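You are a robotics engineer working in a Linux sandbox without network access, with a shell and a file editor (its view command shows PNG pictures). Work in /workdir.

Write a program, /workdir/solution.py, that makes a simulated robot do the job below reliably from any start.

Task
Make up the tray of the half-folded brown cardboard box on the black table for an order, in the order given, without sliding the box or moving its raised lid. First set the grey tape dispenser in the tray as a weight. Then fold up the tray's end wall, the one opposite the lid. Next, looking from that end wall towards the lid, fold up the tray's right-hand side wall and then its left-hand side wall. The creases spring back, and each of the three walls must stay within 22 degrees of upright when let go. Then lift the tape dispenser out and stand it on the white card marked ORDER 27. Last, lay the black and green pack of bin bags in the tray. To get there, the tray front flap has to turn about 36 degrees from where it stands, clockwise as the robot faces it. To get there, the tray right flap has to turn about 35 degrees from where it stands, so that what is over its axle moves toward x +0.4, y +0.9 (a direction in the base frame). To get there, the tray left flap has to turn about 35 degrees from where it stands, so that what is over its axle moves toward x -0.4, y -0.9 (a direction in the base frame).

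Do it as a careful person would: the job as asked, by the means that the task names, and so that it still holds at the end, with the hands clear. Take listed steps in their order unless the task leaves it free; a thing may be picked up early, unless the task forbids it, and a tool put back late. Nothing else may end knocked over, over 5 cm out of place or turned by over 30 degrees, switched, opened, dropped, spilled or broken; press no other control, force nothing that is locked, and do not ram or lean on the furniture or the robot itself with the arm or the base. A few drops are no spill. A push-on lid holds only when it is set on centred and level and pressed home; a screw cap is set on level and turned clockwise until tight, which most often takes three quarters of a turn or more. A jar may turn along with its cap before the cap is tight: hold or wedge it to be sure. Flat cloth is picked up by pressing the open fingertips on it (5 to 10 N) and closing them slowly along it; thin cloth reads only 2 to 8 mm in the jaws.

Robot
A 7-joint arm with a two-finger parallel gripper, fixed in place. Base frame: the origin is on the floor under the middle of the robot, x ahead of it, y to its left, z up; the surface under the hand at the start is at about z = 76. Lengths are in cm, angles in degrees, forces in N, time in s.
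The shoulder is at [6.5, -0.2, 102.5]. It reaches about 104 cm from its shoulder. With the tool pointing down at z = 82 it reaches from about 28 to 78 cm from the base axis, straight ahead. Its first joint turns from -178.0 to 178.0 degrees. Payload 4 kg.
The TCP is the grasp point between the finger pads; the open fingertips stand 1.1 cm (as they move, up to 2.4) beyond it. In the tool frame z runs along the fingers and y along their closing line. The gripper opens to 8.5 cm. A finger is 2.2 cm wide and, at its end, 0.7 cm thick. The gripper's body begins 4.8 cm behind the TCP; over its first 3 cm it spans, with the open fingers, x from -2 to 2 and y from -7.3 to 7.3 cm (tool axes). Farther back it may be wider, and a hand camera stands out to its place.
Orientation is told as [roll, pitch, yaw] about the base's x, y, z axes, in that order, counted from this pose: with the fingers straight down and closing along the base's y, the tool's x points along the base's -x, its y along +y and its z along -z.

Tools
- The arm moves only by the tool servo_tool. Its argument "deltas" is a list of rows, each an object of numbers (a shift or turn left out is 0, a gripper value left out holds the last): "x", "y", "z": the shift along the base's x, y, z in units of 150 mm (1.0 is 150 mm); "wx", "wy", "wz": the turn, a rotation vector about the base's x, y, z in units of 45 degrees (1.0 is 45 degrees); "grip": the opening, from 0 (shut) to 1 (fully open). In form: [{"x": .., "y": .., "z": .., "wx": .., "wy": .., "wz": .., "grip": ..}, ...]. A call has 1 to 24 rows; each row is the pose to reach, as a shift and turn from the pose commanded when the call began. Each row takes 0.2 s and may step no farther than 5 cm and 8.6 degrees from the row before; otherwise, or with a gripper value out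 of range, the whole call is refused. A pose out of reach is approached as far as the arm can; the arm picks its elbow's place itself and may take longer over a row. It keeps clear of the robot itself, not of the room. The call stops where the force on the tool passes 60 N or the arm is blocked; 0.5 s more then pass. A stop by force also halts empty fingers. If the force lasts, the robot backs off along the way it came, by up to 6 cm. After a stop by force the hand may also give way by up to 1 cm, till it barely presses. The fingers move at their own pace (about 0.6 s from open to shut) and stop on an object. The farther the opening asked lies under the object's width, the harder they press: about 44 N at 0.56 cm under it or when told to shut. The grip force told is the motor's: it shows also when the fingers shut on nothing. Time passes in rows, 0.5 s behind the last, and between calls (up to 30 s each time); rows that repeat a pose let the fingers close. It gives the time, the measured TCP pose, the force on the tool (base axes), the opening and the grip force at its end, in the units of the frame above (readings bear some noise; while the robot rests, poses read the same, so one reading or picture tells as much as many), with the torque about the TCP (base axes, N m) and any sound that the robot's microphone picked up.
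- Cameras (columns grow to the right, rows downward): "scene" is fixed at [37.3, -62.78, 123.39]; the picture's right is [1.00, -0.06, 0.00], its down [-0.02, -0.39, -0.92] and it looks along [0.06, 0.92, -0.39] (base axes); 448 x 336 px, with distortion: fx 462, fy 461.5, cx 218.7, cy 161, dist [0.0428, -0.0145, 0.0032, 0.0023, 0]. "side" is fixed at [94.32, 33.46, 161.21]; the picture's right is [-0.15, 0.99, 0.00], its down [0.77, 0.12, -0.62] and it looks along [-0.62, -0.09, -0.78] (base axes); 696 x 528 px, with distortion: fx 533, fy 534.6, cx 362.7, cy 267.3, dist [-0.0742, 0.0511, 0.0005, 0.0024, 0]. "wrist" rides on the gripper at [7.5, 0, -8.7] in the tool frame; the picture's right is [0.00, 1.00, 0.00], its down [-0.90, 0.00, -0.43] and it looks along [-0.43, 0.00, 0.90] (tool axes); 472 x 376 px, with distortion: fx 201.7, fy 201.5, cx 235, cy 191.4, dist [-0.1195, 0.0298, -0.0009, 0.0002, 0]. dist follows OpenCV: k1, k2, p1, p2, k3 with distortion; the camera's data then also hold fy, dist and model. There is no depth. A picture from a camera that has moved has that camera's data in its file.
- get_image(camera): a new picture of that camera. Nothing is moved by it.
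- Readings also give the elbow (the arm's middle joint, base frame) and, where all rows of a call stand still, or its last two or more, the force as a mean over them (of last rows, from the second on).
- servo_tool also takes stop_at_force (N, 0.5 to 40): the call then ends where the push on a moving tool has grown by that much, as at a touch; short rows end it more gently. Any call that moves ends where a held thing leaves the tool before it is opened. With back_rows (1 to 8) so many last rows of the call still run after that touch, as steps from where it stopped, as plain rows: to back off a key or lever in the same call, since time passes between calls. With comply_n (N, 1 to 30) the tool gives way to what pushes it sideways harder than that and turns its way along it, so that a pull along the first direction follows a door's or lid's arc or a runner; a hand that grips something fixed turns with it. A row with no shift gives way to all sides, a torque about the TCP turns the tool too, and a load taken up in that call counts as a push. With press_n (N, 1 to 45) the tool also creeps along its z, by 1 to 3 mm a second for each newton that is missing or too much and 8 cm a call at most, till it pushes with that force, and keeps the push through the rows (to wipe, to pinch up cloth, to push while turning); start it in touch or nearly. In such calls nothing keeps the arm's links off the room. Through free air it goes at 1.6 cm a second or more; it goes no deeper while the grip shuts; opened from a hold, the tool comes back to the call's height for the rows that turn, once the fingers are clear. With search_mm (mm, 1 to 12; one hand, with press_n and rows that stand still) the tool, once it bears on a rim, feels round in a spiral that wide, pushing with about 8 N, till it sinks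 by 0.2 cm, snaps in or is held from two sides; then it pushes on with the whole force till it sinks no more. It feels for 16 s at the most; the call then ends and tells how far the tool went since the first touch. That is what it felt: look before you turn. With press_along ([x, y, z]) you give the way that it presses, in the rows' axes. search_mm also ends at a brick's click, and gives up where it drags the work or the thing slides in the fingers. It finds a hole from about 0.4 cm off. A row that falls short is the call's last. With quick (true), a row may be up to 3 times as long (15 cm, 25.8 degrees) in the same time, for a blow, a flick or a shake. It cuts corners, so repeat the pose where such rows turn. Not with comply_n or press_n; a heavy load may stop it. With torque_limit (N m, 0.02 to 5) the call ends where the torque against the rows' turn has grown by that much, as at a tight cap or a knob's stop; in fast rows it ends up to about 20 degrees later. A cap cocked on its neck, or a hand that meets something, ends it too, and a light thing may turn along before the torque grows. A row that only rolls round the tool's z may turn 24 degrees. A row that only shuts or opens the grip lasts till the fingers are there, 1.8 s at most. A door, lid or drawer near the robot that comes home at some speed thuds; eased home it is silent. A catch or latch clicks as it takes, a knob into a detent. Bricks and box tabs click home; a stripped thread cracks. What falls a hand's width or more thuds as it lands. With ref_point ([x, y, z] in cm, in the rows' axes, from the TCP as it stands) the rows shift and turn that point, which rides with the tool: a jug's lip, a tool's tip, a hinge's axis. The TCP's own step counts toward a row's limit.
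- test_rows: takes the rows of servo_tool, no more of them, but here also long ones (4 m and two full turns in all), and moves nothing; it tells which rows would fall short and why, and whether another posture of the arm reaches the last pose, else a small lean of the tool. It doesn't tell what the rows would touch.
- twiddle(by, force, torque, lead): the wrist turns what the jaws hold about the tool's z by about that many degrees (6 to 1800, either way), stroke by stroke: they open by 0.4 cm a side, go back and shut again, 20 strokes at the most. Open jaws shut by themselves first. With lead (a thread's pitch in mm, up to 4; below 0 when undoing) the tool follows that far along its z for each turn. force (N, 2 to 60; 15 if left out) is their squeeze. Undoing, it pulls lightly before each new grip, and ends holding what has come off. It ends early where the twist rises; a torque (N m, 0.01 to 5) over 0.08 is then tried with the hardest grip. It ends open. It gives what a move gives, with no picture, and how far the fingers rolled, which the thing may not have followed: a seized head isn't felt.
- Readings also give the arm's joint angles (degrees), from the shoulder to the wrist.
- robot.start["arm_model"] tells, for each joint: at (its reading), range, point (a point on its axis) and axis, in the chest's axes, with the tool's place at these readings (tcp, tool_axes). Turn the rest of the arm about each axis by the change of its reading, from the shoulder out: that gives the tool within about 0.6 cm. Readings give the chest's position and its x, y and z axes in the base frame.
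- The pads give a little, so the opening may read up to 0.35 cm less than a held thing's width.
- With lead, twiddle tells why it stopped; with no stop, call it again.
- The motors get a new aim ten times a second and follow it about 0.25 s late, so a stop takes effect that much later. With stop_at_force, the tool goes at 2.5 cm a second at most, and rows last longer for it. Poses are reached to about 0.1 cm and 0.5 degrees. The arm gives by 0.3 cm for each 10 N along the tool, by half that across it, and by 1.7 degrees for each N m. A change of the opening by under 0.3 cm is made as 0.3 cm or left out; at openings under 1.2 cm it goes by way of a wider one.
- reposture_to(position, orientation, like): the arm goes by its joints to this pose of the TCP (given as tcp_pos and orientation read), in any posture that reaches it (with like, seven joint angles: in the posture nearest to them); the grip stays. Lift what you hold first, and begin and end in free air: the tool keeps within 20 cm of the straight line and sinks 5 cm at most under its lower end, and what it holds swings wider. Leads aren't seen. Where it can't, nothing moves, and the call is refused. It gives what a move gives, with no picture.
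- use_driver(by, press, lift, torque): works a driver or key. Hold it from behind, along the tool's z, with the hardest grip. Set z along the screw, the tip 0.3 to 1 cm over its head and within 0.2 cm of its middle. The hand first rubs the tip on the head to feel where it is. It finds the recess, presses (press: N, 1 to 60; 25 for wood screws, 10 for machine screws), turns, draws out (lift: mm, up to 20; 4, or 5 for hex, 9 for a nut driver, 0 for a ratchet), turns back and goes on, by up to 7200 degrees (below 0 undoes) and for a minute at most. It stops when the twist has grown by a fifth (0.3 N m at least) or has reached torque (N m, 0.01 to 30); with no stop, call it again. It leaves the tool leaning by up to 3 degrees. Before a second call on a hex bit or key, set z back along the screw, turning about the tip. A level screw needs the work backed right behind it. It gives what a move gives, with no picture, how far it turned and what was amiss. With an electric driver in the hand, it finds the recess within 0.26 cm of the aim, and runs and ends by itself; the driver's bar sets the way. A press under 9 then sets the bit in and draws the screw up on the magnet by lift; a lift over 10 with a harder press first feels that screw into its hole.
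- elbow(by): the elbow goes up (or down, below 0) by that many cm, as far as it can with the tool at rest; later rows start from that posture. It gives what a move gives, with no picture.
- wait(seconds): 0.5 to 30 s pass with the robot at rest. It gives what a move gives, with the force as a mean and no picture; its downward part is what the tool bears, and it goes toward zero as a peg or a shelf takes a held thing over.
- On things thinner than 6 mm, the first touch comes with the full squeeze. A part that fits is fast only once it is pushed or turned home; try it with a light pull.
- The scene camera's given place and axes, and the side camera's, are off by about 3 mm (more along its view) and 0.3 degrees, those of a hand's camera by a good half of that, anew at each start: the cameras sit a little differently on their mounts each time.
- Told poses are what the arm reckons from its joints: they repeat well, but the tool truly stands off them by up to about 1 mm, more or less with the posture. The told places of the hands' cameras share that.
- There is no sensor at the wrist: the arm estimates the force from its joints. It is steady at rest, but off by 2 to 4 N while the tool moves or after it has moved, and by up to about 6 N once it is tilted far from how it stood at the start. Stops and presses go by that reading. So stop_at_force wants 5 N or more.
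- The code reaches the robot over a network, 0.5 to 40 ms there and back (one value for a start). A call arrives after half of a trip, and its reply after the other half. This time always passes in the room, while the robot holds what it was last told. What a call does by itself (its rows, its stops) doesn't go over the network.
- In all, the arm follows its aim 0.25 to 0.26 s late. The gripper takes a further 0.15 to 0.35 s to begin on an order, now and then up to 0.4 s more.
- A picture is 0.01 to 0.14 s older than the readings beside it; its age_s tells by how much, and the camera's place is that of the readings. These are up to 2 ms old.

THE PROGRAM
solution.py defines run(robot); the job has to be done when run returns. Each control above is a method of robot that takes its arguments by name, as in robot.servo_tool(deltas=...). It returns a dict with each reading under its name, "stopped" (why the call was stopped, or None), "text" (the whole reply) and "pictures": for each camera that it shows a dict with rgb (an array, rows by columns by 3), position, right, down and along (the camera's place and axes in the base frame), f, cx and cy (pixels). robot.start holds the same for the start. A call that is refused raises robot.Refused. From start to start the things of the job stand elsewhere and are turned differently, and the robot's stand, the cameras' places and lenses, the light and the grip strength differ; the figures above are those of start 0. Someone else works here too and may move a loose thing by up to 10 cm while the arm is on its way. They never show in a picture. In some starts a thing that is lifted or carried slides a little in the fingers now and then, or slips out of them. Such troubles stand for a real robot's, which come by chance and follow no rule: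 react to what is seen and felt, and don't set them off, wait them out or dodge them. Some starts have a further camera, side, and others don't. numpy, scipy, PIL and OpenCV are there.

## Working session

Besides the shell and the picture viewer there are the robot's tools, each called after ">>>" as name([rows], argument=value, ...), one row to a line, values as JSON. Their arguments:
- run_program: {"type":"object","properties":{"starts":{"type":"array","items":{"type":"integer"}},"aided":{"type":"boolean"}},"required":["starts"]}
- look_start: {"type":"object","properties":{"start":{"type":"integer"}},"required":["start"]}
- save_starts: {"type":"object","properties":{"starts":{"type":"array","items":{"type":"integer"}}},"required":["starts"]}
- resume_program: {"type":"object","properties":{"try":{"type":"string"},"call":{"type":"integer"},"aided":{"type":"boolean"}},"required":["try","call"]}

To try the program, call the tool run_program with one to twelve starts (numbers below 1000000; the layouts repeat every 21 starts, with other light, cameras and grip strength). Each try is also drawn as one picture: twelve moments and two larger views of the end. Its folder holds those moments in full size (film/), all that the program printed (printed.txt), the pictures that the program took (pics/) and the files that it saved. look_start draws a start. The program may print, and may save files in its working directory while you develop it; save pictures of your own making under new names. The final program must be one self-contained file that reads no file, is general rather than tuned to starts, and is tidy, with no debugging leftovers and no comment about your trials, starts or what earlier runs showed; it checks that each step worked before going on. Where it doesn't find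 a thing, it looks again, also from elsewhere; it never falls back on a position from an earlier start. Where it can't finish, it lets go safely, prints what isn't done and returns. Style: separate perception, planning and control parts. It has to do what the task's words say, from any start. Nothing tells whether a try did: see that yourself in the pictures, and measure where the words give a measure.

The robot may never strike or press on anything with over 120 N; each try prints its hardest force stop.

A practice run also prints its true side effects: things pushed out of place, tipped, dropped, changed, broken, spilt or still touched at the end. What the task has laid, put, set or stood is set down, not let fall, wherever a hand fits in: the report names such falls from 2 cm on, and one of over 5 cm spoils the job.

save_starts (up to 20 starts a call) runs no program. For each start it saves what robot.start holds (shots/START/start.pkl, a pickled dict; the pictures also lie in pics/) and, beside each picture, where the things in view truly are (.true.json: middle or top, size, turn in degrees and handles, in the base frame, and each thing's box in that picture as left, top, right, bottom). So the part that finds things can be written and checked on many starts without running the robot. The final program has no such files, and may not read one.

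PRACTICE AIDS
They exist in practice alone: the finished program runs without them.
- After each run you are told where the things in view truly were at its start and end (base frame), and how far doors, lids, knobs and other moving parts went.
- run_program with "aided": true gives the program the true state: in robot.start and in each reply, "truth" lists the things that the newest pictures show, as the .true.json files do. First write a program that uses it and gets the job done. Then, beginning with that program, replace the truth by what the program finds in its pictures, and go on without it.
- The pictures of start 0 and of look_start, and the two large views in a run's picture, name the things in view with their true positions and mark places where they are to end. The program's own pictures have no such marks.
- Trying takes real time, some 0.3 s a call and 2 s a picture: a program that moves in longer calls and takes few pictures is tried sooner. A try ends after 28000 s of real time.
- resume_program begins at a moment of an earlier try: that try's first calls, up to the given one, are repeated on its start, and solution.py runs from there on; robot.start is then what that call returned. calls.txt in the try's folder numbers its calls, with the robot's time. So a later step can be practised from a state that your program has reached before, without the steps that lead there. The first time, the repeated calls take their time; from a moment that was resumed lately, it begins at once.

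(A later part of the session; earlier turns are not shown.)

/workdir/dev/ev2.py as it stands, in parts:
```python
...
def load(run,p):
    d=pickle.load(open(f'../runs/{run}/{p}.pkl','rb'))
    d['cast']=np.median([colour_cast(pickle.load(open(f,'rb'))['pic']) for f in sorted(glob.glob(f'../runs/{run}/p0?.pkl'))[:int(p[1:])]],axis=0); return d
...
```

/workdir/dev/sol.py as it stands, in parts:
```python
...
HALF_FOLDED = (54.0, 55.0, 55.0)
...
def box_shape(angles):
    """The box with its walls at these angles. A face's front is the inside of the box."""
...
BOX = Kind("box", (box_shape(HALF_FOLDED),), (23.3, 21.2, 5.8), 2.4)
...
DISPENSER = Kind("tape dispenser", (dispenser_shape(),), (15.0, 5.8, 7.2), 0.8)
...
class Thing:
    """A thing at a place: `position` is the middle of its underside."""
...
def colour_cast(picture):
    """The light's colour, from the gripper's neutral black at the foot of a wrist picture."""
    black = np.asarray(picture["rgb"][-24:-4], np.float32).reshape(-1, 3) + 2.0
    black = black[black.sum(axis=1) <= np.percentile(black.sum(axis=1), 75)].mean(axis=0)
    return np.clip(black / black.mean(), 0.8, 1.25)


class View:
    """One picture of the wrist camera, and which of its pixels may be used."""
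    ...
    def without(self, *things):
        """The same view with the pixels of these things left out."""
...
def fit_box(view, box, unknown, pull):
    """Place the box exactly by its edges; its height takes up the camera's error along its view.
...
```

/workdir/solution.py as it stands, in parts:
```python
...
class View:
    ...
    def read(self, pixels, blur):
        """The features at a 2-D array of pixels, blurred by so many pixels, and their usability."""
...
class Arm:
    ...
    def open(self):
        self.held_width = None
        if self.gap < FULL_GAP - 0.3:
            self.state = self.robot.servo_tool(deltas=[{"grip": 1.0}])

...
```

>>> run_program(starts=[106,107,108,109,110,111,112,113,114,115])

```text
start 106: the program ran to its end; ended at 251 s after 111 calls; force stops 0; side effects: none; picture: runs/026_start106/film.png
truly, at the start (base frame, cm): tape dispenser middle [75.0, 2.9, 79.6], turned 45.0 degrees; half-folded box middle [55.1, 26.9, 76.1], turned -25.0 degrees; tray front flap middle [43.1, 32.5, 78.4], turned to 54.0 degrees (shut 90.0, open 0.0); tray right flap middle [49.5, 16.1, 78.4], turned to 55.0 degrees (shut 90.0, open 0.0); tray left flap middle [59.8, 38.1, 78.4], turned to 55.0 degrees (shut 90.0, open 0.0); order card middle [31.1, 45.3, 76.1], turned 45.0 degrees; roll of bin bags middle [33.3, 65.7, 78.6], turned 45.0 degrees; tray right corner tab middle [39.4, 22.6, 79.8], turned to 81.0 degrees (shut 90.0, open 0.0); tray left corner tab middle [48.4, 42.1, 79.7], turned to 64.0 degrees (shut 90.0, open 0.0); lid right corner tab middle [66.5, 9.6, 100.7], turned to 85.4 degrees (shut 85.0, open 0.0); lid front flap middle [71.8, 19.1, 100.0], turned to 74.0 degrees (shut 74.0, open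 0.0)
truly, at the end (base frame, cm): tape dispenser middle [31.0, 45.1, 79.8], turned -135.0 degrees; half-folded box middle [55.1, 26.8, 76.1], turned -25.0 degrees; tray front flap middle [44.1, 32.0, 78.8], turned to 79.4 degrees (shut 90.0, open 0.0); tray right flap middle [50.2, 17.3, 78.9], turned to 86.7 degrees (shut 90.0, open 0.0); tray left flap middle [59.1, 36.6, 78.9], turned to 91.8 degrees (shut 90.0, open 0.0); order card middle [31.1, 45.3, 76.1], turned 45.0 degrees; roll of bin bags middle [55.2, 26.8, 78.8], turned -25.0 degrees; lid right corner tab middle [66.5, 9.5, 100.7], turned to 85.4 degrees (shut 85.0, open 0.0); lid front flap middle [71.8, 19.1, 100.0], turned to 74.0 degrees (shut 74.0, open 0.0); tray right corner tab middle [41.2, 22.8, 79.7], turned to 117.4 degrees (shut 90.0, open 0.0); lid right flap middle [65.2, 8.6, 88.5], turned to 73.0 degrees (shut 73.0, open 0.0); lid left corner tab middle [75.7, 29.3, 100.7], turned to 85.4 degrees (shut 85.0, open 0.0); tray left corner tab middle [49.1, 40.0, 79.7], turned to 124.8 degrees (shut 90.0, open 0.0); lid top flap middle [72.9, 18.6, 87.4], turned to 82.0 degrees (shut 82.0, open 0.0); lid left flap middle [75.6, 30.9, 88.5], turned to 73.0 degrees (shut 73.0, open 0.0); lid right back tab middle [63.2, 9.1, 77.6], turned to 87.7 degrees (shut 88.0, open 0.0)
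truly, parts that move: tray front flap turns from 90 (shut) to 0 (open) degrees: 54 at the start, 53.9 to 101.5 on the way, 79.4 at the end; tray right flap turns from 90 (shut) to 0 (open) degrees: 55 at the start, 54.9 to 104.7 on the way, 86.7 at the end; tray left flap turns from 90 (shut) to 0 (open) degrees: 55 at the start, 54.9 to 109.5 on the way, 91.8 at the end; tray right corner tab turns from 90 (shut) to 0 (open) degrees: 81 at the start, -0.1 to 135.5 on the way, 117.4 at the end; tray left corner tab turns from 90 (shut) to 0 (open) degrees: 64 at the start, 64 to 142.7 on the way, 124.8 at the end; lid right corner tab turns from 85 (shut) to 0 (open) degrees: 85.4 at the start, 85.4 to 85.4 on the way, 85.4 at the end; lid front flap turns from 74 (shut) to 0 (open) degrees: 74 at the start, 74 to 74 on the way, 74 at the end; box lid turns from 0 (shut) to 98 (open) degrees: -0 at the start, -0 to -0 on the way, -0 at the end
Done.

start 107: the program ran to its end; ended at 280 s after 132 calls; force stops 0; side effects: none; picture: runs/026_start107/film.png
truly, at the start (base frame, cm): tape dispenser middle [64.3, 6.4, 79.6], turned 45.0 degrees; half-folded box middle [44.5, 30.4, 76.1], turned -25.0 degrees; tray front flap middle [32.5, 36.0, 78.4], turned to 54.0 degrees (shut 90.0, open 0.0); tray right flap middle [38.9, 19.6, 78.4], turned to 55.0 degrees (shut 90.0, open 0.0); tray left flap middle [49.2, 41.7, 78.4], turned to 55.0 degrees (shut 90.0, open 0.0); order card middle [20.5, 48.8, 76.1], turned 45.0 degrees; roll of bin bags middle [22.7, 69.2, 78.6], turned 45.0 degrees; lid right corner tab middle [55.9, 13.1, 100.7], turned to 85.4 degrees (shut 85.0, open 0.0); lid right flap middle [54.6, 12.2, 88.5],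 turned to 73.0 degrees (shut 73.0, open 0.0); lid front flap middle [61.2, 22.7, 100.0], turned to 74.0 degrees (shut 74.0, open 0.0); lid right back tab middle [52.6, 12.6, 77.6], turned to 87.7 degrees (shut 88.0, open 0.0); lid top flap middle [62.3, 22.2, 87.4], turned to 82.0 degrees (shut 82.0, open 0.0); tray right corner tab middle [28.8, 26.1, 79.8], turned to 81.0 degrees (shut 90.0, open 0.0); lid left corner tab middle [65.1, 32.9, 100.7], turned to 85.4 degrees (shut 85.0, open 0.0); lid back flap middle [57.9, 24.2, 76.1], turned to -0.0 degrees (shut 98.0, open 0.0); lid left flap middle [65.0, 34.4, 88.5], turned to 73.0 degrees (shut 73.0, open 0.0)
truly, at the end (base frame, cm): tape dispenser middle [20.5, 48.5, 79.8], turned 45.0 degrees; half-folded box middle [44.5, 30.4, 76.1], turned -25.0 degrees; tray front flap middle [33.6, 35.5, 78.9], turned to 81.4 degrees (shut 90.0, open 0.0); tray right flap middle [39.5, 20.9, 78.9], turned to 87.4 degrees (shut 90.0, open 0.0); tray left flap middle [48.5, 40.2, 78.9], turned to 89.8 degrees (shut 90.0, open 0.0); order card middle [20.5, 48.9, 76.1], turned 45.0 degrees; roll of bin bags middle [44.6, 30.0, 78.8], turned -25.0 degrees; lid right corner tab middle [55.8, 13.1, 100.7], turned to 85.4 degrees (shut 85.0, open 0.0); lid front flap middle [61.2, 22.6, 100.0], turned to 74.0 degrees (shut 74.0, open 0.0); lid left corner tab middle [65.0, 32.9, 100.7], turned to 85.4 degrees (shut 85.0, open 0.0); lid right flap middle [54.6, 12.2, 88.5], turned to 73.0 degrees (shut 73.0, open 0.0); tray right corner tab middle [30.7, 26.4, 79.7], turned to 121.1 degrees (shut 90.0, open 0.0); lid top flap middle [62.2, 22.1, 87.4], turned to 82.0 degrees (shut 82.0, open 0.0); lid left flap middle [64.9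, 34.4, 88.5], turned to 73.0 degrees (shut 73.0, open 0.0); tray left corner tab middle [38.6, 43.5, 79.7], turned to 124.9 degrees (shut 90.0, open 0.0); lid back flap middle [57.9, 24.2, 76.1], turned to -0.0 degrees (shut 98.0, open 0.0)
truly, parts that move: tray front flap turns from 90 (shut) to 0 (open) degrees: 54 at the start, 53.9 to 103.3 on the way, 81.4 at the end; tray right flap turns from 90 (shut) to 0 (open) degrees: 55 at the start, 54.9 to 105.3 on the way, 87.4 at the end; tray left flap turns from 90 (shut) to 0 (open) degrees: 55 at the start, 54.9 to 107.4 on the way, 89.8 at the end; lid right corner tab turns from 85 (shut) to 0 (open) degrees: 85.4 at the start, 85.4 to 85.4 on the way, 85.4 at the end; lid right flap turns from 73 (shut) to 0 (open) degrees: 73 at the start, 73 to 73 on the way, 73 at the end; lid front flap turns from 74 (shut) to 0 (open) degrees: 74 at the start, 74 to 74 on the way, 74 at the end; lid right back tab turns from 88 (shut) to 0 (open) degrees: 87.7 at the start, 87.7 to 87.7 on the way, 87.7 at the end; lid top flap turns from 82 (shut) to 0 (open) degrees: 82 at the start, 82 to 82 on the way, 82 at the end
Trying again: the thing slipped out of the fingers.
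Done.

start 108: the program ran to its end; ended at 364 s after 171 calls; force stops 0; side effects: none; picture: runs/026_start108/film.png
truly, at the start (base frame, cm): tape dispenser middle [71.4, -0.7, 79.6], turned 45.0 degrees; half-folded box middle [51.6, 23.4, 76.1], turned -25.0 degrees; tray front flap middle [39.6, 29.0, 78.4], turned to 54.0 degrees (shut 90.0, open 0.0); tray right flap middle [46.0, 12.5, 78.4], turned to 55.0 degrees (shut 90.0, open 0.0); tray left flap middle [56.3, 34.6, 78.4], turned to 55.0 degrees (shut 90.0, open 0.0); order card middle [27.6, 41.7, 76.1], turned 45.0 degrees; roll of bin bags middle [29.7, 62.2, 78.6], turned 45.0 degrees; lid right corner tab middle [62.9, 6.1, 100.7], turned to 85.4 degrees (shut 85.0, open 0.0); lid right flap middle [61.7, 5.1, 88.5], turned to 73.0 degrees (shut 73.0, open 0.0); lid front flap middle [68.3, 15.6, 100.0], turned to 74.0 degrees (shut 74.0, open 0.0); lid right back tab middle [59.7, 5.6, 77.6], turned to 87.7 degrees (shut 88.0, open 0.0); lid top flap middle [69.3, 15.1, 87.4], turned to 82.0 degrees (shut 82.0, open 0.0); tray right corner tab middle [35.9, 19.0, 79.8], turned to 81.0 degrees (shut 90.0, open 0.0)
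truly, at the end (base frame, cm): tape dispenser middle [27.7, 42.0, 79.8], turned -135.0 degrees; half-folded box middle [52.1, 23.3, 76.1], turned -26.0 degrees; tray front flap middle [41.3, 28.5, 78.9], turned to 82.2 degrees (shut 90.0, open 0.0); tray right flap middle [47.0, 13.9, 78.9], turned to 87.0 degrees (shut 90.0, open 0.0); tray left flap middle [56.3, 33.3, 78.9], turned to 86.5 degrees (shut 90.0, open 0.0); order card middle [27.6, 41.8, 76.1], turned 45.0 degrees; roll of bin bags middle [52.3, 23.2, 78.8], turned -26.0 degrees; lid right corner tab middle [63.2, 5.9, 100.7], turned to 85.4 degrees (shut 85.0, open 0.0); lid front flap middle [68.7, 15.4, 100.0], turned to 74.0 degrees (shut 74.0, open 0.0); lid left corner tab middle [72.7, 25.6, 100.7], turned to 85.4 degrees (shut 85.0, open 0.0); tray right corner tab middle [38.3, 19.5, 79.7], turned to 122.0 degrees (shut 90.0, open 0.0); lid right flap middle [62.0, 5.0, 88.5], turned to 73.0 degrees (shut 73.0, open 0.0); lid top flap middle [69.7, 14.9, 87.4], turned to 82.0 degrees (shut 82.0, open 0.0); tray left corner tab middle [46.5, 36.6, 79.7], turned to 119.9 degrees (shut 90.0, open 0.0); lid left flap middle [72.6, 27.1, 88.5], turned to 73.0 degrees (shut 73.0, open 0.0); lid right back tab middle [60.0, 5.5, 77.6], turned to 87.7 degrees (shut 88.0, open 0.0)
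truly, parts that move: tray front flap turns from 90 (shut) to 0 (open) degrees: 54 at the start, 53.9 to 103.8 on the way, 82.2 at the end; tray right flap turns from 90 (shut) to 0 (open) degrees: 55 at the start, 54.9 to 106.1 on the way, 87 at the end; tray left flap turns from 90 (shut) to 0 (open) degrees: 55 at the start, 54.9 to 105.1 on the way, 86.5 at the end; lid right corner tab turns from 85 (shut) to 0 (open) degrees: 85.4 at the start, 85.4 to 85.4 on the way, 85.4 at the end; lid right flap turns from 73 (shut) to 0 (open) degrees: 73 at the start, 73 to 73 on the way, 73 at the end; lid front flap turns from 74 (shut) to 0 (open) degrees: 74 at the start, 74 to 74 on the way, 74 at the end; lid right back tab turns from 88 (shut) to 0 (open) degrees: 87.7 at the start, 87.7 to 87.7 on the way, 87.7 at the end; lid top flap turns from 82 (shut) to 0 (open) degrees: 82 at the start, 82 to 82 on the way, 82 at the end
Trying again: the tape dispenser is not where it was.
Trying again: the thing slipped out of the fingers.
Trying again: the thing slipped out of the fingers.
Trying again: the thing slipped out of the fingers.
Done.

start 109: the program ran to its end; ended at 259 s after 112 calls; force stops 0; side effects: none; picture: runs/026_start109/film.png
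truly, at the start (base frame, cm): tape dispenser middle [71.4, 6.4, 79.6], turned 45.0 degrees; half-folded box middle [51.6, 30.4, 76.1], turned -25.0 degrees; tray front flap middle [39.6, 36.0, 78.4], turned to 54.0 degrees (shut 90.0, open 0.0); tray right flap middle [46.0, 19.6, 78.4], turned to 55.0 degrees (shut 90.0, open 0.0); tray left flap middle [56.3, 41.7, 78.4], turned to 55.0 degrees (shut 90.0, open 0.0); order card middle [27.6, 48.8, 76.1], turned 45.0 degrees; roll of bin bags middle [29.7, 69.2, 78.6], turned 45.0 degrees; tray right corner tab middle [35.9, 26.1, 79.8], turned to 81.0 degrees (shut 90.0, open 0.0); lid right corner tab middle [62.9, 13.1, 100.7], turned to 85.4 degrees (shut 85.0, open 0.0); lid right flap middle [61.7, 12.2, 88.5], turned to 73.0 degrees (shut 73.0, open 0.0); lid front flap middle [68.3, 22.7, 100.0], turned to 74.0 degrees (shut 74.0, open 0.0); tray left corner tab middle [44.9, 45.7, 79.7], turned to 64.0 degrees (shut 90.0, open 0.0); lid top flap middle [69.3, 22.2, 87.4], turned to 82.0 degrees (shut 82.0, open 0.0); lid right back tab middle [59.7, 12.6, 77.6], turned to 87.7 degrees (shut 88.0, open 0.0); lid left corner tab middle [72.1, 32.9, 100.7], turned to 85.4 degrees (shut 85.0, open 0.0); lid back flap middle [65.0, 24.2, 76.1], turned to -0.0 degrees (shut 98.0, open 0.0)
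truly, at the end (base frame, cm): tape dispenser middle [27.3, 48.6, 79.8], turned -134.0 degrees; half-folded box middle [51.6, 30.4, 76.1], turned -25.0 degrees; tray front flap middle [40.5, 35.6, 78.8], turned to 78.5 degrees (shut 90.0, open 0.0); tray right flap middle [46.7, 21.0, 78.9], turned to 89.3 degrees (shut 90.0, open 0.0); tray left flap middle [55.7, 40.4, 78.9], turned to 86.6 degrees (shut 90.0, open 0.0); order card middle [27.6, 48.9, 76.1], turned 45.0 degrees; roll of bin bags middle [51.8, 30.4, 78.8], turned -26.0 degrees; lid right corner tab middle [62.9, 13.1, 100.7], turned to 85.4 degrees (shut 85.0, open 0.0); lid front flap middle [68.3, 22.7, 100.0], turned to 74.0 degrees (shut 74.0, open 0.0); tray right corner tab middle [37.6, 26.5, 79.7], turned to 120.6 degrees (shut 90.0, open 0.0); lid right flap middle [61.7, 12.2, 88.5], turned to 73.0 degrees (shut 73.0, open 0.0); lid left corner tab middle [72.1, 32.9, 100.7], turned to 85.4 degrees (shut 85.0, open 0.0); lid top flap middle [69.3, 22.2, 87.4], turned to 82.0 degrees (shut 82.0, open 0.0); tray left corner tab middle [45.8, 43.8, 79.8], turned to 116.7 degrees (shut 90.0, open 0.0); lid left flap middle [72.0, 34.5, 88.5], turned to 73.0 degrees (shut 73.0, open 0.0); lid right back tab middle [59.7, 12.7, 77.6], turned to 87.7 degrees (shut 88.0, open 0.0)
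truly, parts that move: tray front flap turns from 90 (shut) to 0 (open) degrees: 54 at the start, 53.9 to 100.7 on the way, 78.5 at the end; tray right flap turns from 90 (shut) to 0 (open) degrees: 55 at the start, 54.9 to 107.2 on the way, 89.3 at the end; tray left flap turns from 90 (shut) to 0 (open) degrees: 55 at the start, 54.9 to 104.5 on the way, 86.6 at the end; tray right corner tab turns from 90 (shut) to 0 (open) degrees: 81 at the start, -0.1 to 138.7 on the way, 120.6 at the end; lid right corner tab turns from 85 (shut) to 0 (open) degrees: 85.4 at the start, 85.4 to 85.4 on the way, 85.4 at the end; lid right flap turns from 73 (shut) to 0 (open) degrees: 73 at the start, 73 to 73 on the way, 73 at the end; lid front flap turns from 74 (shut) to 0 (open) degrees: 74 at the start, 74 to 74 on the way, 74 at the end; tray left corner tab turns from 90 (shut) to 0 (open) degrees: 64 at the start, 64 to 134.6 on the way, 116.7 at the end
Done.

start 110: the program ran to its end; ended at 253 s after 112 calls; force stops 0; side effects: none; picture: runs/026_start110/film.png
truly, at the start (base frame, cm): tape dispenser middle [71.4, 6.4, 79.6], turned 45.0 degrees; half-folded box middle [51.6, 30.4, 76.1], turned -25.0 degrees; tray front flap middle [39.6, 36.0, 78.4], turned to 54.0 degrees (shut 90.0, open 0.0); tray right flap middle [46.0, 19.6, 78.4], turned to 55.0 degrees (shut 90.0, open 0.0); tray left flap middle [56.3, 41.7, 78.4], turned to 55.0 degrees (shut 90.0, open 0.0); order card middle [27.6, 48.8, 76.1], turned 45.0 degrees; roll of bin bags middle [29.7, 69.2, 78.6], turned 45.0 degrees; lid right corner tab middle [62.9, 13.1, 100.7], turned to 85.4 degrees (shut 85.0, open 0.0); lid front flap middle [68.3, 22.7,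 100.0], turned to 74.0 degrees (shut 74.0, open 0.0); lid right flap middle [61.7, 12.2, 88.5], turned to 73.0 degrees (shut 73.0, open 0.0); tray right corner tab middle [35.9, 26.1, 79.8], turned to 81.0 degrees (shut 90.0, open 0.0); lid top flap middle [69.3, 22.2, 87.4], turned to 82.0 degrees (shut 82.0, open 0.0); lid left corner tab middle [72.1, 32.9, 100.7], turned to 85.4 degrees (shut 85.0, open 0.0); lid right back tab middle [59.7, 12.6, 77.6], turned to 87.7 degrees (shut 88.0, open 0.0); lid left flap middle [72.0, 34.4, 88.5], turned to 73.0 degrees (shut 73.0, open 0.0); lid back flap middle [65.0, 24.2, 76.1], turned to -0.0 degrees (shut 98.0, open 0.0)
truly, at the end (base frame, cm): tape dispenser middle [27.4, 48.6, 79.8], turned -135.0 degrees; half-folded box middle [51.6, 30.5, 76.1], turned -25.0 degrees; tray front flap middle [40.6, 35.6, 78.8], turned to 78.3 degrees (shut 90.0, open 0.0); tray right flap middle [46.7, 21.0, 78.9], turned to 88.1 degrees (shut 90.0, open 0.0); tray left flap middle [55.7, 40.3, 78.9], turned to 88.3 degrees (shut 90.0, open 0.0); order card middle [27.6, 48.8, 76.1], turned 45.0 degrees; roll of bin bags middle [51.7, 30.5, 78.8], turned -25.0 degrees; lid right corner tab middle [62.9, 13.1, 100.7], turned to 85.4 degrees (shut 85.0, open 0.0); lid front flap middle [68.3, 22.7, 100.0], turned to 74.0 degrees (shut 74.0, open 0.0); tray right corner tab middle [37.7, 26.4, 79.8], turned to 118.1 degrees (shut 90.0, open 0.0); lid right flap middle [61.7, 12.2, 88.5], turned to 73.0 degrees (shut 73.0, open 0.0); lid left corner tab middle [72.2, 32.9, 100.7], turned to 85.4 degrees (shut 85.0, open 0.0); lid top flap middle [69.3, 22.2, 87.4], turned to 82.0 degrees (shut 82.0, open 0.0); tray left corner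 tab middle [45.7, 43.7, 79.8], turned to 118.0 degrees (shut 90.0, open 0.0); lid left flap middle [72.1, 34.5, 88.5], turned to 73.0 degrees (shut 73.0, open 0.0); lid right back tab middle [59.7, 12.7, 77.6], turned to 87.7 degrees (shut 88.0, open 0.0)
truly, parts that move: tray front flap turns from 90 (shut) to 0 (open) degrees: 54 at the start, 53.9 to 100.1 on the way, 78.3 at the end; tray right flap turns from 90 (shut) to 0 (open) degrees: 55 at the start, 54.9 to 106 on the way, 88.1 at the end; tray left flap turns from 90 (shut) to 0 (open) degrees: 55 at the start, 54.9 to 106.1 on the way, 88.3 at the end; lid right corner tab turns from 85 (shut) to 0 (open) degrees: 85.4 at the start, 85.4 to 85.4 on the way, 85.4 at the end; lid front flap turns from 74 (shut) to 0 (open) degrees: 74 at the start, 74 to 74 on the way, 74 at the end; lid right flap turns from 73 (shut) to 0 (open) degrees: 73 at the start, 73 to 73 on the way, 73 at the end; tray right corner tab turns from 90 (shut) to 0 (open) degrees: 81 at the start, 81 to 136.1 on the way, 118.1 at the end; lid top flap turns from 82 (shut) to 0 (open) degrees: 82 at the start, 82 to 82 on the way, 82 at the end
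Done.

start 111: the program ran to its end; ended at 240 s after 112 calls; force stops 0; side effects: none; picture: runs/026_start111/film.png
truly, at the start (base frame, cm): tape dispenser middle [64.3, -0.7, 79.6], turned 45.0 degrees; half-folded box middle [44.5, 23.3, 76.1], turned -25.0 degrees; tray front flap middle [32.5, 29.0, 78.4], turned to 54.0 degrees (shut 90.0, open 0.0); tray right flap middle [38.9, 12.5, 78.4], turned to 55.0 degrees (shut 90.0, open 0.0); tray left flap middle [49.3, 34.6, 78.4], turned to 55.0 degrees (shut 90.0, open 0.0); order card middle [20.5, 41.7, 76.1], turned 45.0 degrees; roll of bin bags middle [22.7, 62.2, 78.6], turned 45.0 degrees; lid right corner tab middle [55.9, 6.0, 100.7], turned to 85.4 degrees (shut 85.0, open 0.0); lid right flap middle [54.6, 5.1, 88.5], turned to 73.0 degrees (shut 73.0, open 0.0); lid front flap middle [61.2, 15.6, 100.0], turned to 74.0 degrees (shut 74.0, open 0.0); lid right back tab middle [52.6, 5.5, 77.6], turned to 87.7 degrees (shut 88.0, open 0.0); lid top flap middle [62.3, 15.1, 87.4], turned to 82.0 degrees (shut 82.0, open 0.0); lid left corner tab middle [65.1, 25.8, 100.7], turned to 85.4 degrees (shut 85.0, open 0.0); lid back flap middle [57.9, 17.1, 76.1], turned to -0.0 degrees (shut 98.0, open 0.0); tray right corner tab middle [28.8, 19.0, 79.8], turned to 81.0 degrees (shut 90.0, open 0.0); lid left flap middle [65.0, 27.3, 88.5], turned to 73.0 degrees (shut 73.0, open 0.0)
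truly, at the end (base frame, cm): tape dispenser middle [20.3, 41.7, 79.8], turned 45.0 degrees; half-folded box middle [44.5, 23.3, 76.1], turned -25.0 degrees; tray front flap middle [33.5, 28.4, 78.8], turned to 79.4 degrees (shut 90.0, open 0.0); tray right flap middle [39.5, 13.7, 78.9], turned to 86.2 degrees (shut 90.0, open 0.0); tray left flap middle [48.5, 33.1, 78.9], turned to 90.6 degrees (shut 90.0, open 0.0); order card middle [20.5, 41.7, 76.1], turned 45.0 degrees; roll of bin bags middle [44.7, 23.1, 78.8], turned -26.0 degrees; lid front flap middle [61.2, 15.5, 100.0], turned to 74.0 degrees (shut 74.0, open 0.0); lid right corner tab middle [55.8, 6.0, 100.7], turned to 85.4 degrees (shut 85.0, open 0.0); lid left corner tab middle [65.0, 25.7, 100.7], turned to 85.4 degrees (shut 85.0, open 0.0); lid right flap middle [54.6, 5.0, 88.5], turned to 73.0 degrees (shut 73.0, open 0.0); lid top flap middle [62.2, 15.0, 87.4], turned to 82.0 degrees (shut 82.0, open 0.0); lid left flap middle [64.9, 27.3, 88.5], turned to 73.0 degrees (shut 73.0, open 0.0); tray right corner tab middle [30.6, 19.2, 79.7], turned to 116.8 degrees (shut 90.0, open 0.0); tray left corner tab middle [38.5, 36.4, 79.7], turned to 123.6 degrees (shut 90.0, open 0.0); lid back flap middle [57.9, 17.0, 76.1], turned to -0.0 degrees (shut 98.0, open 0.0)
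truly, parts that move: tray front flap turns from 90 (shut) to 0 (open) degrees: 54 at the start, 53.9 to 101.4 on the way, 79.4 at the end; tray right flap turns from 90 (shut) to 0 (open) degrees: 55 at the start, 54.9 to 104.1 on the way, 86.2 at the end; tray left flap turns from 90 (shut) to 0 (open) degrees: 55 at the start, 54.9 to 108.3 on the way, 90.6 at the end; lid right corner tab turns from 85 (shut) to 0 (open) degrees: 85.4 at the start, 85.4 to 85.4 on the way, 85.4 at the end; lid right flap turns from 73 (shut) to 0 (open) degrees: 73 at the start, 73 to 73 on the way, 73 at the end; lid front flap turns from 74 (shut) to 0 (open) degrees: 74 at the start, 74 to 74 on the way, 74 at the end; lid right back tab turns from 88 (shut) to 0 (open) degrees: 87.7 at the start, 87.7 to 87.7 on the way, 87.7 at the end; lid top flap turns from 82 (shut) to 0 (open) degrees: 82 at the start, 82 to 82 on the way, 82 at the end
Done.

start 112: the program ran to its end; ended at 260 s after 112 calls; force stops 0; side effects: none; picture: runs/026_start112/film.png
truly, at the start (base frame, cm): tape dispenser middle [82.0, 2.8, 79.6], turned 45.0 degrees; half-folded box middle [62.2, 26.9, 76.1], turned -25.0 degrees; tray front flap middle [50.2, 32.5, 78.4], turned to 54.0 degrees (shut 90.0, open 0.0); tray right flap middle [56.6, 16.0, 78.4], turned to 55.0 degrees (shut 90.0, open 0.0); tray left flap middle [66.9, 38.1, 78.4], turned to 55.0 degrees (shut 90.0, open 0.0); order card middle [38.2, 45.3, 76.1], turned 45.0 degrees; roll of bin bags middle [40.4, 65.7, 78.6], turned 45.0 degrees; tray right corner tab middle [46.5, 22.6, 79.8], turned to 81.0 degrees (shut 90.0, open 0.0); tray left corner tab middle [55.5, 42.1, 79.7], turned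 to 64.0 degrees (shut 90.0, open 0.0); lid right corner tab middle [73.5, 9.6, 100.7], turned to 85.4 degrees (shut 85.0, open 0.0); lid front flap middle [78.9, 19.1, 100.0], turned to 74.0 degrees (shut 74.0, open 0.0); lid right flap middle [72.3, 8.6, 88.5], turned to 73.0 degrees (shut 73.0, open 0.0); lid left corner tab middle [82.8, 29.3, 100.7], turned to 85.4 degrees (shut 85.0, open 0.0); lid top flap middle [79.9, 18.6, 87.4], turned to 82.0 degrees (shut 82.0, open 0.0)
truly, at the end (base frame, cm): tape dispenser middle [37.9, 45.0, 79.8], turned -135.0 degrees; half-folded box middle [62.2, 26.8, 76.1], turned -25.0 degrees; tray front flap middle [51.1, 32.0, 78.8], turned to 78.1 degrees (shut 90.0, open 0.0); tray right flap middle [57.2, 17.3, 78.9], turned to 87.4 degrees (shut 90.0, open 0.0); tray left flap middle [66.2, 36.6, 78.9], turned to 91.1 degrees (shut 90.0, open 0.0); order card middle [38.2, 45.3, 76.1], turned 45.0 degrees; roll of bin bags middle [62.6, 26.3, 78.8], turned -25.0 degrees; lid right corner tab middle [73.5, 9.5, 100.7], turned to 85.4 degrees (shut 85.0, open 0.0); tray right corner tab middle [48.2, 22.8, 79.8], turned to 117.0 degrees (shut 90.0, open 0.0); lid front flap middle [78.9, 19.1, 100.0], turned to 74.0 degrees (shut 74.0, open 0.0); lid right flap middle [72.3, 8.6, 88.5], turned to 73.0 degrees (shut 73.0, open 0.0); tray left corner tab middle [56.2, 40.1, 79.7], turned to 122.8 degrees (shut 90.0, open 0.0); lid left corner tab middle [82.7, 29.3, 100.7], turned to 85.4 degrees (shut 85.0, open 0.0); lid top flap middle [79.9, 18.6, 87.4], turned to 82.0 degrees (shut 82.0, open 0.0)
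truly, parts that move: tray front flap turns from 90 (shut) to 0 (open) degrees: 54 at the start, 53.9 to 100.3 on the way, 78.1 at the end; tray right flap turns from 90 (shut) to 0 (open) degrees: 55 at the start, 54.9 to 105.3 on the way, 87.4 at the end; tray left flap turns from 90 (shut) to 0 (open) degrees: 55 at the start, 54.9 to 108.9 on the way, 91.1 at the end; tray right corner tab turns from 90 (shut) to 0 (open) degrees: 81 at the start, 81 to 134.9 on the way, 117 at the end; tray left corner tab turns from 90 (shut) to 0 (open) degrees: 64 at the start, 64 to 140.7 on the way, 122.8 at the end; lid right corner tab turns from 85 (shut) to 0 (open) degrees: 85.4 at the start, 85.4 to 85.4 on the way, 85.4 at the end; lid front flap turns from 74 (shut) to 0 (open) degrees: 74 at the start, 74 to 74 on the way, 74 at the end; lid right flap turns from 73 (shut) to 0 (open) degrees: 73 at the start, 73 to 73 on the way, 73 at the end
Done.

start 113: the program ran to its end; ended at 244 s after 112 calls; force stops 0; side effects: none; picture: runs/026_start113/film.png
truly, at the start (base frame, cm): tape dispenser middle [67.9, 2.9, 79.6], turned 45.0 degrees; half-folded box middle [48.1, 26.9, 76.1], turned -25.0 degrees; tray front flap middle [36.0, 32.5, 78.4], turned to 54.0 degrees (shut 90.0, open 0.0); tray right flap middle [42.5, 16.1, 78.4], turned to 55.0 degrees (shut 90.0, open 0.0); tray left flap middle [52.8, 38.1, 78.4], turned to 55.0 degrees (shut 90.0, open 0.0); order card middle [24.0, 45.3, 76.1], turned 45.0 degrees; roll of bin bags middle [26.2, 65.7, 78.6], turned 45.0 degrees; tray right corner tab middle [32.4, 22.6, 79.8], turned to 81.0 degrees (shut 90.0, open 0.0); tray left corner tab middle [41.4, 42.1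, 79.7], turned to 64.0 degrees (shut 90.0, open 0.0); lid front flap middle [64.7, 19.1, 100.0], turned to 74.0 degrees (shut 74.0, open 0.0); lid left corner tab middle [68.6, 29.3, 100.7], turned to 85.4 degrees (shut 85.0, open 0.0); lid right corner tab middle [59.4, 9.6, 100.7], turned to 85.4 degrees (shut 85.0, open 0.0); kitchen roll pack middle [63.2, 63.7, 106.0], turned -46.0 degrees; lid left flap middle [68.5, 30.9, 88.5], turned to 73.0 degrees (shut 73.0, open 0.0); lid right flap middle [58.1, 8.7, 88.5], turned to 73.0 degrees (shut 73.0, open 0.0)
truly, at the end (base frame, cm): tape dispenser middle [23.8, 45.0, 79.8], turned 45.0 degrees; half-folded box middle [48.0, 26.8, 76.1], turned -25.0 degrees; tray front flap middle [37.1, 32.0, 78.9], turned to 80.5 degrees (shut 90.0, open 0.0); tray right flap middle [43.0, 17.2, 78.9], turned to 84.6 degrees (shut 90.0, open 0.0); tray left flap middle [52.1, 36.6, 78.9], turned to 90.6 degrees (shut 90.0, open 0.0); order card middle [24.0, 45.2, 76.1], turned 45.0 degrees; roll of bin bags middle [48.3, 26.4, 78.8], turned -25.0 degrees; lid right corner tab middle [59.4, 9.6, 100.7], turned to 85.4 degrees (shut 85.0, open 0.0); lid front flap middle [64.7, 19.1, 100.0], turned to 74.0 degrees (shut 74.0, open 0.0); lid left corner tab middle [68.6, 29.3, 100.7], turned to 85.4 degrees (shut 85.0, open 0.0); lid right flap middle [58.1, 8.6, 88.5], turned to 73.0 degrees (shut 73.0, open 0.0); tray right corner tab middle [34.2, 22.7, 79.7], turned to 114.8 degrees (shut 90.0, open 0.0); lid top flap middle [65.8, 18.6, 87.4], turned to 82.0 degrees (shut 82.0, open 0.0); tray left corner tab middle [42.1, 40.0, 79.7], turned to 124.4 degrees (shut 90.0, open 0.0); lid left flap middle [68.5, 30.9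, 88.5], turned to 73.0 degrees (shut 73.0, open 0.0); lid right back tab middle [56.1, 9.1, 77.6], turned to 87.7 degrees (shut 88.0, open 0.0)
truly, parts that move: tray front flap turns from 90 (shut) to 0 (open) degrees: 54 at the start, 53.9 to 102.7 on the way, 80.5 at the end; tray right flap turns from 90 (shut) to 0 (open) degrees: 55 at the start, 54.9 to 102.6 on the way, 84.6 at the end; tray left flap turns from 90 (shut) to 0 (open) degrees: 55 at the start, 54.9 to 108.5 on the way, 90.6 at the end; tray right corner tab turns from 90 (shut) to 0 (open) degrees: 81 at the start, 81 to 132.9 on the way, 114.8 at the end; tray left corner tab turns from 90 (shut) to 0 (open) degrees: 64 at the start, 64 to 142.3 on the way, 124.4 at the end; lid front flap turns from 74 (shut) to 0 (open) degrees: 74 at the start, 74 to 74 on the way, 74 at the end; lid left corner tab turns from 85 (shut) to 0 (open) degrees: 85.4 at the start, 85.4 to 85.4 on the way, 85.4 at the end; lid right corner tab turns from 85 (shut) to 0 (open) degrees: 85.4 at the start, 85.4 to 85.4 on the way, 85.4 at the end
Done.

start 114: the program ran to its end; ended at 264 s after 112 calls; force stops 0; side effects: none; picture: runs/026_start114/film.png
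truly, at the start (base frame, cm): tape dispenser middle [82.0, 2.9, 79.6], turned 45.0 degrees; half-folded box middle [62.2, 26.9, 76.1], turned -25.0 degrees; tray front flap middle [50.2, 32.5, 78.4], turned to 54.0 degrees (shut 90.0, open 0.0); tray right flap middle [56.6, 16.1, 78.4], turned to 55.0 degrees (shut 90.0, open 0.0); tray left flap middle [66.9, 38.2, 78.4], turned to 55.0 degrees (shut 90.0, open 0.0); order card middle [38.2, 45.3, 76.1], turned 45.0 degrees; roll of bin bags middle [40.4, 65.7, 78.6], turned 45.0 degrees; lid right corner tab middle [73.5, 9.6, 100.7], turned to 85.4 degrees (shut 85.0, open 0.0); lid right flap middle [72.3, 8.7, 88.5], turned to 73.0 degrees (shut 73.0, open 0.0); lid front flap middle [78.9, 19.1, 100.0], turned to 74.0 degrees (shut 74.0, open 0.0); lid right back tab middle [70.3, 9.1, 77.6], turned to 87.7 degrees (shut 88.0, open 0.0); tray right corner tab middle [46.5, 22.6, 79.8], turned to 81.0 degrees (shut 90.0, open 0.0); lid top flap middle [79.9, 18.6, 87.4], turned to 82.0 degrees (shut 82.0, open 0.0)
truly, at the end (base frame, cm): tape dispenser middle [38.1, 45.3, 79.8], turned -135.0 degrees; half-folded box middle [62.2, 26.9, 76.1], turned -25.0 degrees; tray front flap middle [51.2, 32.0, 78.8], turned to 79.8 degrees (shut 90.0, open 0.0); tray right flap middle [57.3, 17.4, 78.9], turned to 88.3 degrees (shut 90.0, open 0.0); tray left flap middle [66.3, 36.7, 78.9], turned to 89.3 degrees (shut 90.0, open 0.0); order card middle [38.2, 45.4, 76.1], turned 45.0 degrees; roll of bin bags middle [63.0, 26.6, 78.8], turned -26.0 degrees; lid right corner tab middle [73.6, 9.6, 100.7], turned to 85.4 degrees (shut 85.0, open 0.0); tray right corner tab middle [48.3, 22.9, 79.7], turned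 to 120.7 degrees (shut 90.0, open 0.0); lid front flap middle [78.9, 19.1, 100.0], turned to 74.0 degrees (shut 74.0, open 0.0); lid right flap middle [72.3, 8.7, 88.5], turned to 73.0 degrees (shut 73.0, open 0.0); tray left corner tab middle [56.3, 40.1, 79.7], turned to 121.4 degrees (shut 90.0, open 0.0); lid left corner tab middle [82.8, 29.4, 100.7], turned to 85.4 degrees (shut 85.0, open 0.0); lid top flap middle [79.9, 18.6, 87.4], turned to 82.0 degrees (shut 82.0, open 0.0)
truly, parts that move: tray front flap turns from 90 (shut) to 0 (open) degrees: 54 at the start, 53.9 to 102 on the way, 79.8 at the end; tray right flap turns from 90 (shut) to 0 (open) degrees: 55 at the start, 54.9 to 106 on the way, 88.3 at the end; tray left flap turns from 90 (shut) to 0 (open) degrees: 55 at the start, 54.9 to 106.2 on the way, 89.3 at the end; lid right corner tab turns from 85 (shut) to 0 (open) degrees: 85.4 at the start, 85.4 to 85.4 on the way, 85.4 at the end; lid right flap turns from 73 (shut) to 0 (open) degrees: 73 at the start, 73 to 73 on the way, 73 at the end; lid front flap turns from 74 (shut) to 0 (open) degrees: 74 at the start, 74 to 74 on the way, 74 at the end; lid right back tab turns from 88 (shut) to 0 (open) degrees: 87.7 at the start, 87.7 to 87.7 on the way, 87.7 at the end; tray right corner tab turns from 90 (shut) to 0 (open) degrees: 81 at the start, 81 to 137.5 on the way, 120.7 at the end
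Done.

start 115: the program ran to its end; ended at 277 s after 132 calls; force stops 0; side effects: none; picture: runs/026_start115/film.png
truly, at the start (base frame, cm): tape dispenser middle [64.3, 6.4, 79.6], turned 45.0 degrees; half-folded box middle [44.5, 30.4, 76.1], turned -25.0 degrees; tray front flap middle [32.5, 36.0, 78.4], turned to 54.0 degrees (shut 90.0, open 0.0); tray right flap middle [38.9, 19.6, 78.4], turned to 55.0 degrees (shut 90.0, open 0.0); tray left flap middle [49.2, 41.7, 78.4], turned to 55.0 degrees (shut 90.0, open 0.0); order card middle [20.5, 48.8, 76.1], turned 45.0 degrees; roll of bin bags middle [22.7, 69.2, 78.6], turned 45.0 degrees; lid right corner tab middle [55.9, 13.1, 100.7], turned to 85.4 degrees (shut 85.0, open 0.0); lid right flap middle [54.6, 12.2, 88.5], turned to 73.0 degrees (shut 73.0, open 0.0); lid front flap middle [61.2, 22.7, 100.0], turned to 74.0 degrees (shut 74.0, open 0.0); lid right back tab middle [52.6, 12.6, 77.6], turned to 87.7 degrees (shut 88.0, open 0.0); lid top flap middle [62.3, 22.2, 87.4], turned to 82.0 degrees (shut 82.0, open 0.0); lid left corner tab middle [65.1, 32.9, 100.7], turned to 85.4 degrees (shut 85.0, open 0.0); lid back flap middle [57.9, 24.2, 76.1], turned to -0.0 degrees (shut 98.0, open 0.0); cardboard scrap middle [77.1, -9.0, 76.1], turned -45.0 degrees; tray right corner tab middle [28.8, 26.1, 79.8], turned to 81.0 degrees (shut 90.0, open 0.0)
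truly, at the end (base frame, cm): tape dispenser middle [20.4, 48.6, 79.8], turned 45.0 degrees; half-folded box middle [44.5, 30.4, 76.1], turned -25.0 degrees; tray front flap middle [33.5, 35.5, 78.8], turned to 79.8 degrees (shut 90.0, open 0.0); tray right flap middle [39.5, 20.8, 78.9], turned to 86.1 degrees (shut 90.0, open 0.0); tray left flap middle [48.6, 40.2, 78.9], turned to 89.7 degrees (shut 90.0, open 0.0); order card middle [20.5, 48.8, 76.1], turned 45.0 degrees; roll of bin bags middle [44.3, 30.2, 78.8], turned -25.0 degrees; lid right corner tab middle [55.9, 13.1, 100.7], turned to 85.4 degrees (shut 85.0, open 0.0); lid front flap middle [61.2, 22.6, 100.0], turned to 74.0 degrees (shut 74.0, open 0.0); lid left corner tab middle [65.1, 32.9, 100.7], turned to 85.4 degrees (shut 85.0, open 0.0); lid right flap middle [54.6, 12.2, 88.5], turned to 73.0 degrees (shut 73.0, open 0.0); tray right corner tab middle [30.6, 26.3, 79.7], turned to 117.4 degrees (shut 90.0, open 0.0); lid top flap middle [62.2, 22.1, 87.4], turned to 82.0 degrees (shut 82.0, open 0.0); lid left flap middle [65.0, 34.4, 88.5], turned to 73.0 degrees (shut 73.0, open 0.0); tray left corner tab middle [38.6, 43.6, 79.7], turned to 122.5 degrees (shut 90.0, open 0.0); lid right back tab middle [52.6, 12.6, 77.6], turned to 87.7 degrees (shut 88.0, open 0.0)
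truly, parts that move: tray front flap turns from 90 (shut) to 0 (open) degrees: 54 at the start, 53.9 to 101.9 on the way, 79.8 at the end; tray right flap turns from 90 (shut) to 0 (open) degrees: 55 at the start, 54.9 to 103.9 on the way, 86.1 at the end; tray left flap turns from 90 (shut) to 0 (open) degrees: 55 at the start, 54.9 to 107.5 on the way, 89.7 at the end; lid right corner tab turns from 85 (shut) to 0 (open) degrees: 85.4 at the start, 85.4 to 85.4 on the way, 85.4 at the end; lid right flap turns from 73 (shut) to 0 (open) degrees: 73 at the start, 73 to 73 on the way, 73 at the end; lid front flap turns from 74 (shut) to 0 (open) degrees: 74 at the start, 74 to 74 on the way, 74 at the end; lid right back tab turns from 88 (shut) to 0 (open) degrees: 87.7 at the start, 87.7 to 87.7 on the way, 87.7 at the end; lid top flap turns from 82 (shut) to 0 (open) degrees: 82 at the start, 82 to 82 on the way, 82 at the end
Trying again: the thing slipped out of the fingers.
Done.
```

```bash
cd /workdir; cp solution.py dev/final_v2.py; ls runs/026_start108/pics | grep wrist.png | tr '\n' ' '; python - <<'E'
import json,glob
for f in sorted(glob.glob('runs/026_start108/pics/*_wrist.json')):
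    d=json.load(open(f)); print(f[-14:-11],[round(x) for x in d['position']],end='; ')
E
```

```text
000_wrist.png 005_wrist.png 007_wrist.png 010_wrist.png 013_wrist.png 018_wrist.png 021_wrist.png 027_wrist.png 030_wrist.png 032_wrist.png 036_wrist.png 039_wrist.png 043_wrist.png 050_wrist.png 062_wrist.png 075_wrist.png 087_wrist.png 099_wrist.png 101_wrist.png 103_wrist.png 105_wrist.png 108_wrist.png 111_wrist.png 118_wrist.png 120_wrist.png 122_wrist.png 125_wrist.png 128_wrist.png 135_wrist.png 137_wrist.png 139_wrist.png 142_wrist.png 145_wrist.png 152_wrist.png 154_wrist.png 156_wrist.png 158_wrist.png 162_wrist.png 166_wrist.png 174_wrist.png 176_wrist.png 178_wrist.png 180_wrist.png 183_wrist.png 186_wrist.png 190_wrist.png 198_wrist.png 200_wrist.png 000 [37, -10, 117]; 005 [51, -8, 125]; 007 [48, 19, 125]; 010 [29, 40, 125]; 013 [44, 27, 106]; 018 [79, 3, 102]; 021 [73, 1, 94]; 027 [44, 27, 106]; 030 [49, -1, 109]; 032 [44, 9, 104]; 036 [57, -5, 103]; 039 [60, -3, 96]; 043 [65, 1, 90]; 050 [51, 24, 99]; 062 [43, 27, 106]; 075 [44, 27, 106]; 087 [44, 27, 106]; 099 [44, 27, 106]; 101 [44, 27, 106]; 103 [19, 47, 111]; 105 [45, 26, 102]; 108 [45, 26, 94]; 111 [45, 26, 88]; 118 [19, 47, 111]; 120 [43, 27, 111]; 122 [46, 26, 102]; 125 [46, 26, 94]; 128 [46, 26, 88]; 135 [19, 48, 111]; 137 [43, 28, 110]; 139 [46, 27, 102]; 142 [46, 27, 94]; 145 [46, 27, 88]; 152 [19, 48, 111]; 154 [43, 25, 111]; 156 [47, 27, 102]; 158 [47, 27, 94]; 162 [47, 27, 88]; 166 [33, 47, 97]; 174 [35, 49, 111]; 176 [44, 27, 106]; 178 [44, 27, 106]; 180 [25, 57, 100]; 183 [24, 57, 92]; 186 [24, 57, 88]; 190 [46, 26, 97]; 198 [44, 27, 106]; 200 [44, 27, 106]; 
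```

View /workdir/runs/026_start108/film.png

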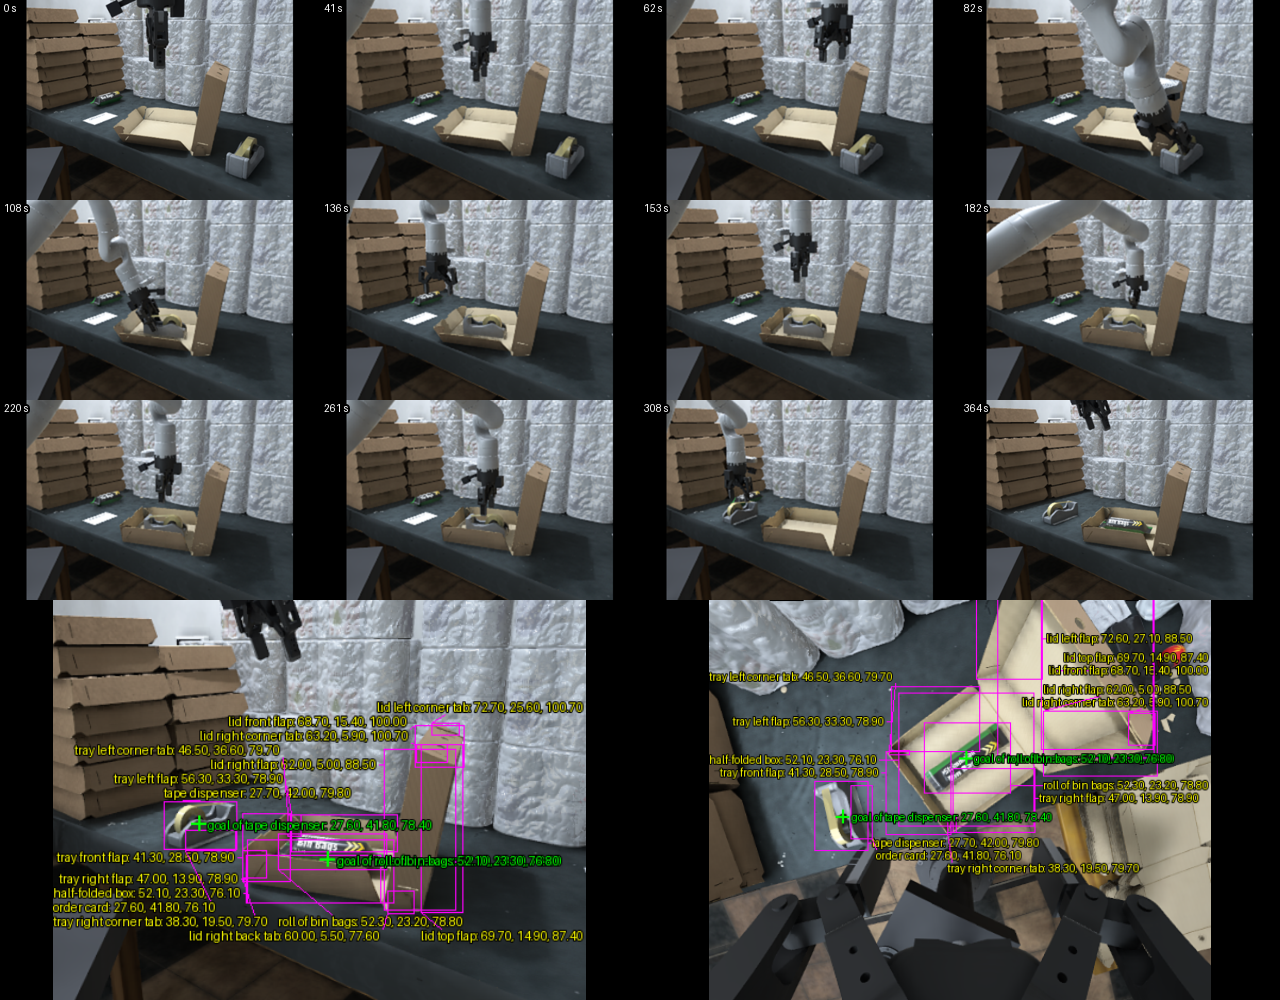

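```bash
cd /workdir/dev && OMP_NUM_THREADS=1 python - <<'E'
from sol import *
import json
def pic(n):
    d=json.load(open('../runs/026_start108/pics/%s_wrist.json'%n)); d['rgb']=cv2.imread('../runs/026_start108/pics/%s_wrist.png'%n)[...,::-1]; return d
for n,ang in (('013',HALF_FOLDED),('027',HALF_FOLDED),('062',HALF_FOLDED),('075',(86,55,55)),('087',(84,87,55)),('099',(82,87,87)),('101',(82,87,87)),('176',(82,87,87)),('200',(82,87,87))):
    p=pic(n); v=View(p,colour_cast(p),8.5); b=Thing(BOX,box_shape(ang),np.array([51.8,23.3,76.]),-25.,0,ang)
    if '062'<=n<='101': v=v.without(Thing(DISPENSER,DISPENSER.shapes[0],np.array([51.6,23.4,76.2]),-25.))
    b=fit_box(v,b,(),0.0); print(n,b.position.round(2),round(b.yaw,1),round(b.score,2))
E
```

```text
013 [51.65 23.4  76.15] -25.0 0.5
027 [51.7  23.25 75.85] -25.2 0.51
062 [51.65 23.25 76.  ] -25.4 0.51
075 [51.7 23.3 76. ] -25.3 0.51
087 [51.4 23.5 76.3] -25.2 0.54
099 [51.6  23.45 76.15] -25.2 0.56
101 [51.6  23.45 76.15] -24.8 0.55
176 [52.1  23.4  76.15] -25.8 0.55
200 [52.1  23.4  76.15] -25.7 0.53
```

```bash
cd /workdir; python - <<'E'
import ast,re,collections
s=open('solution.py').read(); t=ast.parse(s)
words=collections.Counter(re.findall(r'[A-Za-z_][A-Za-z_0-9]*',s))
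names=set()
for n in ast.walk(t):
    if isinstance(n,(ast.FunctionDef,ast.ClassDef)): names.add(n.name)
    elif isinstance(n,ast.Name) and isinstance(n.ctx,ast.Store): names.add(n.id)
    elif isinstance(n,ast.alias): names.add(n.asname or n.name)
    elif isinstance(n,ast.arg): names.add(n.arg)
print('used once:',[n for n in names if words[n]<2])
E
grep -nEi "truth|open\(['\"]|pickle|debug|TODO|start [0-9]|trial|earlier run" solution.py; grep -n "print(" solution.py; cmp solution.py dev/final_v2.py && echo same
```

```text
used once: ['run']
242:    def footprint(self):
942:    return bool(np.all(np.abs(onto.to_own(thing.footprint())[:, :2]) < np.array(BOX.size[:2]) / 2 - spare))
1264:                print(f"Trying again: {mishap}.")
1287:                print(f"Trying again: {mishap}.")
1317:                print(f"Trying again: {mishap}.")
1337:            print("Trying again: a wall has been knocked down.")
1367:        print(f"Stopped, because {trouble}.")
1371:        print(f"The hand could not be taken clear, because {trouble}.")
1372:    print("Not done: " + "; ".join(name for name, _ in steps) + "." if steps else "Done.")
same
```

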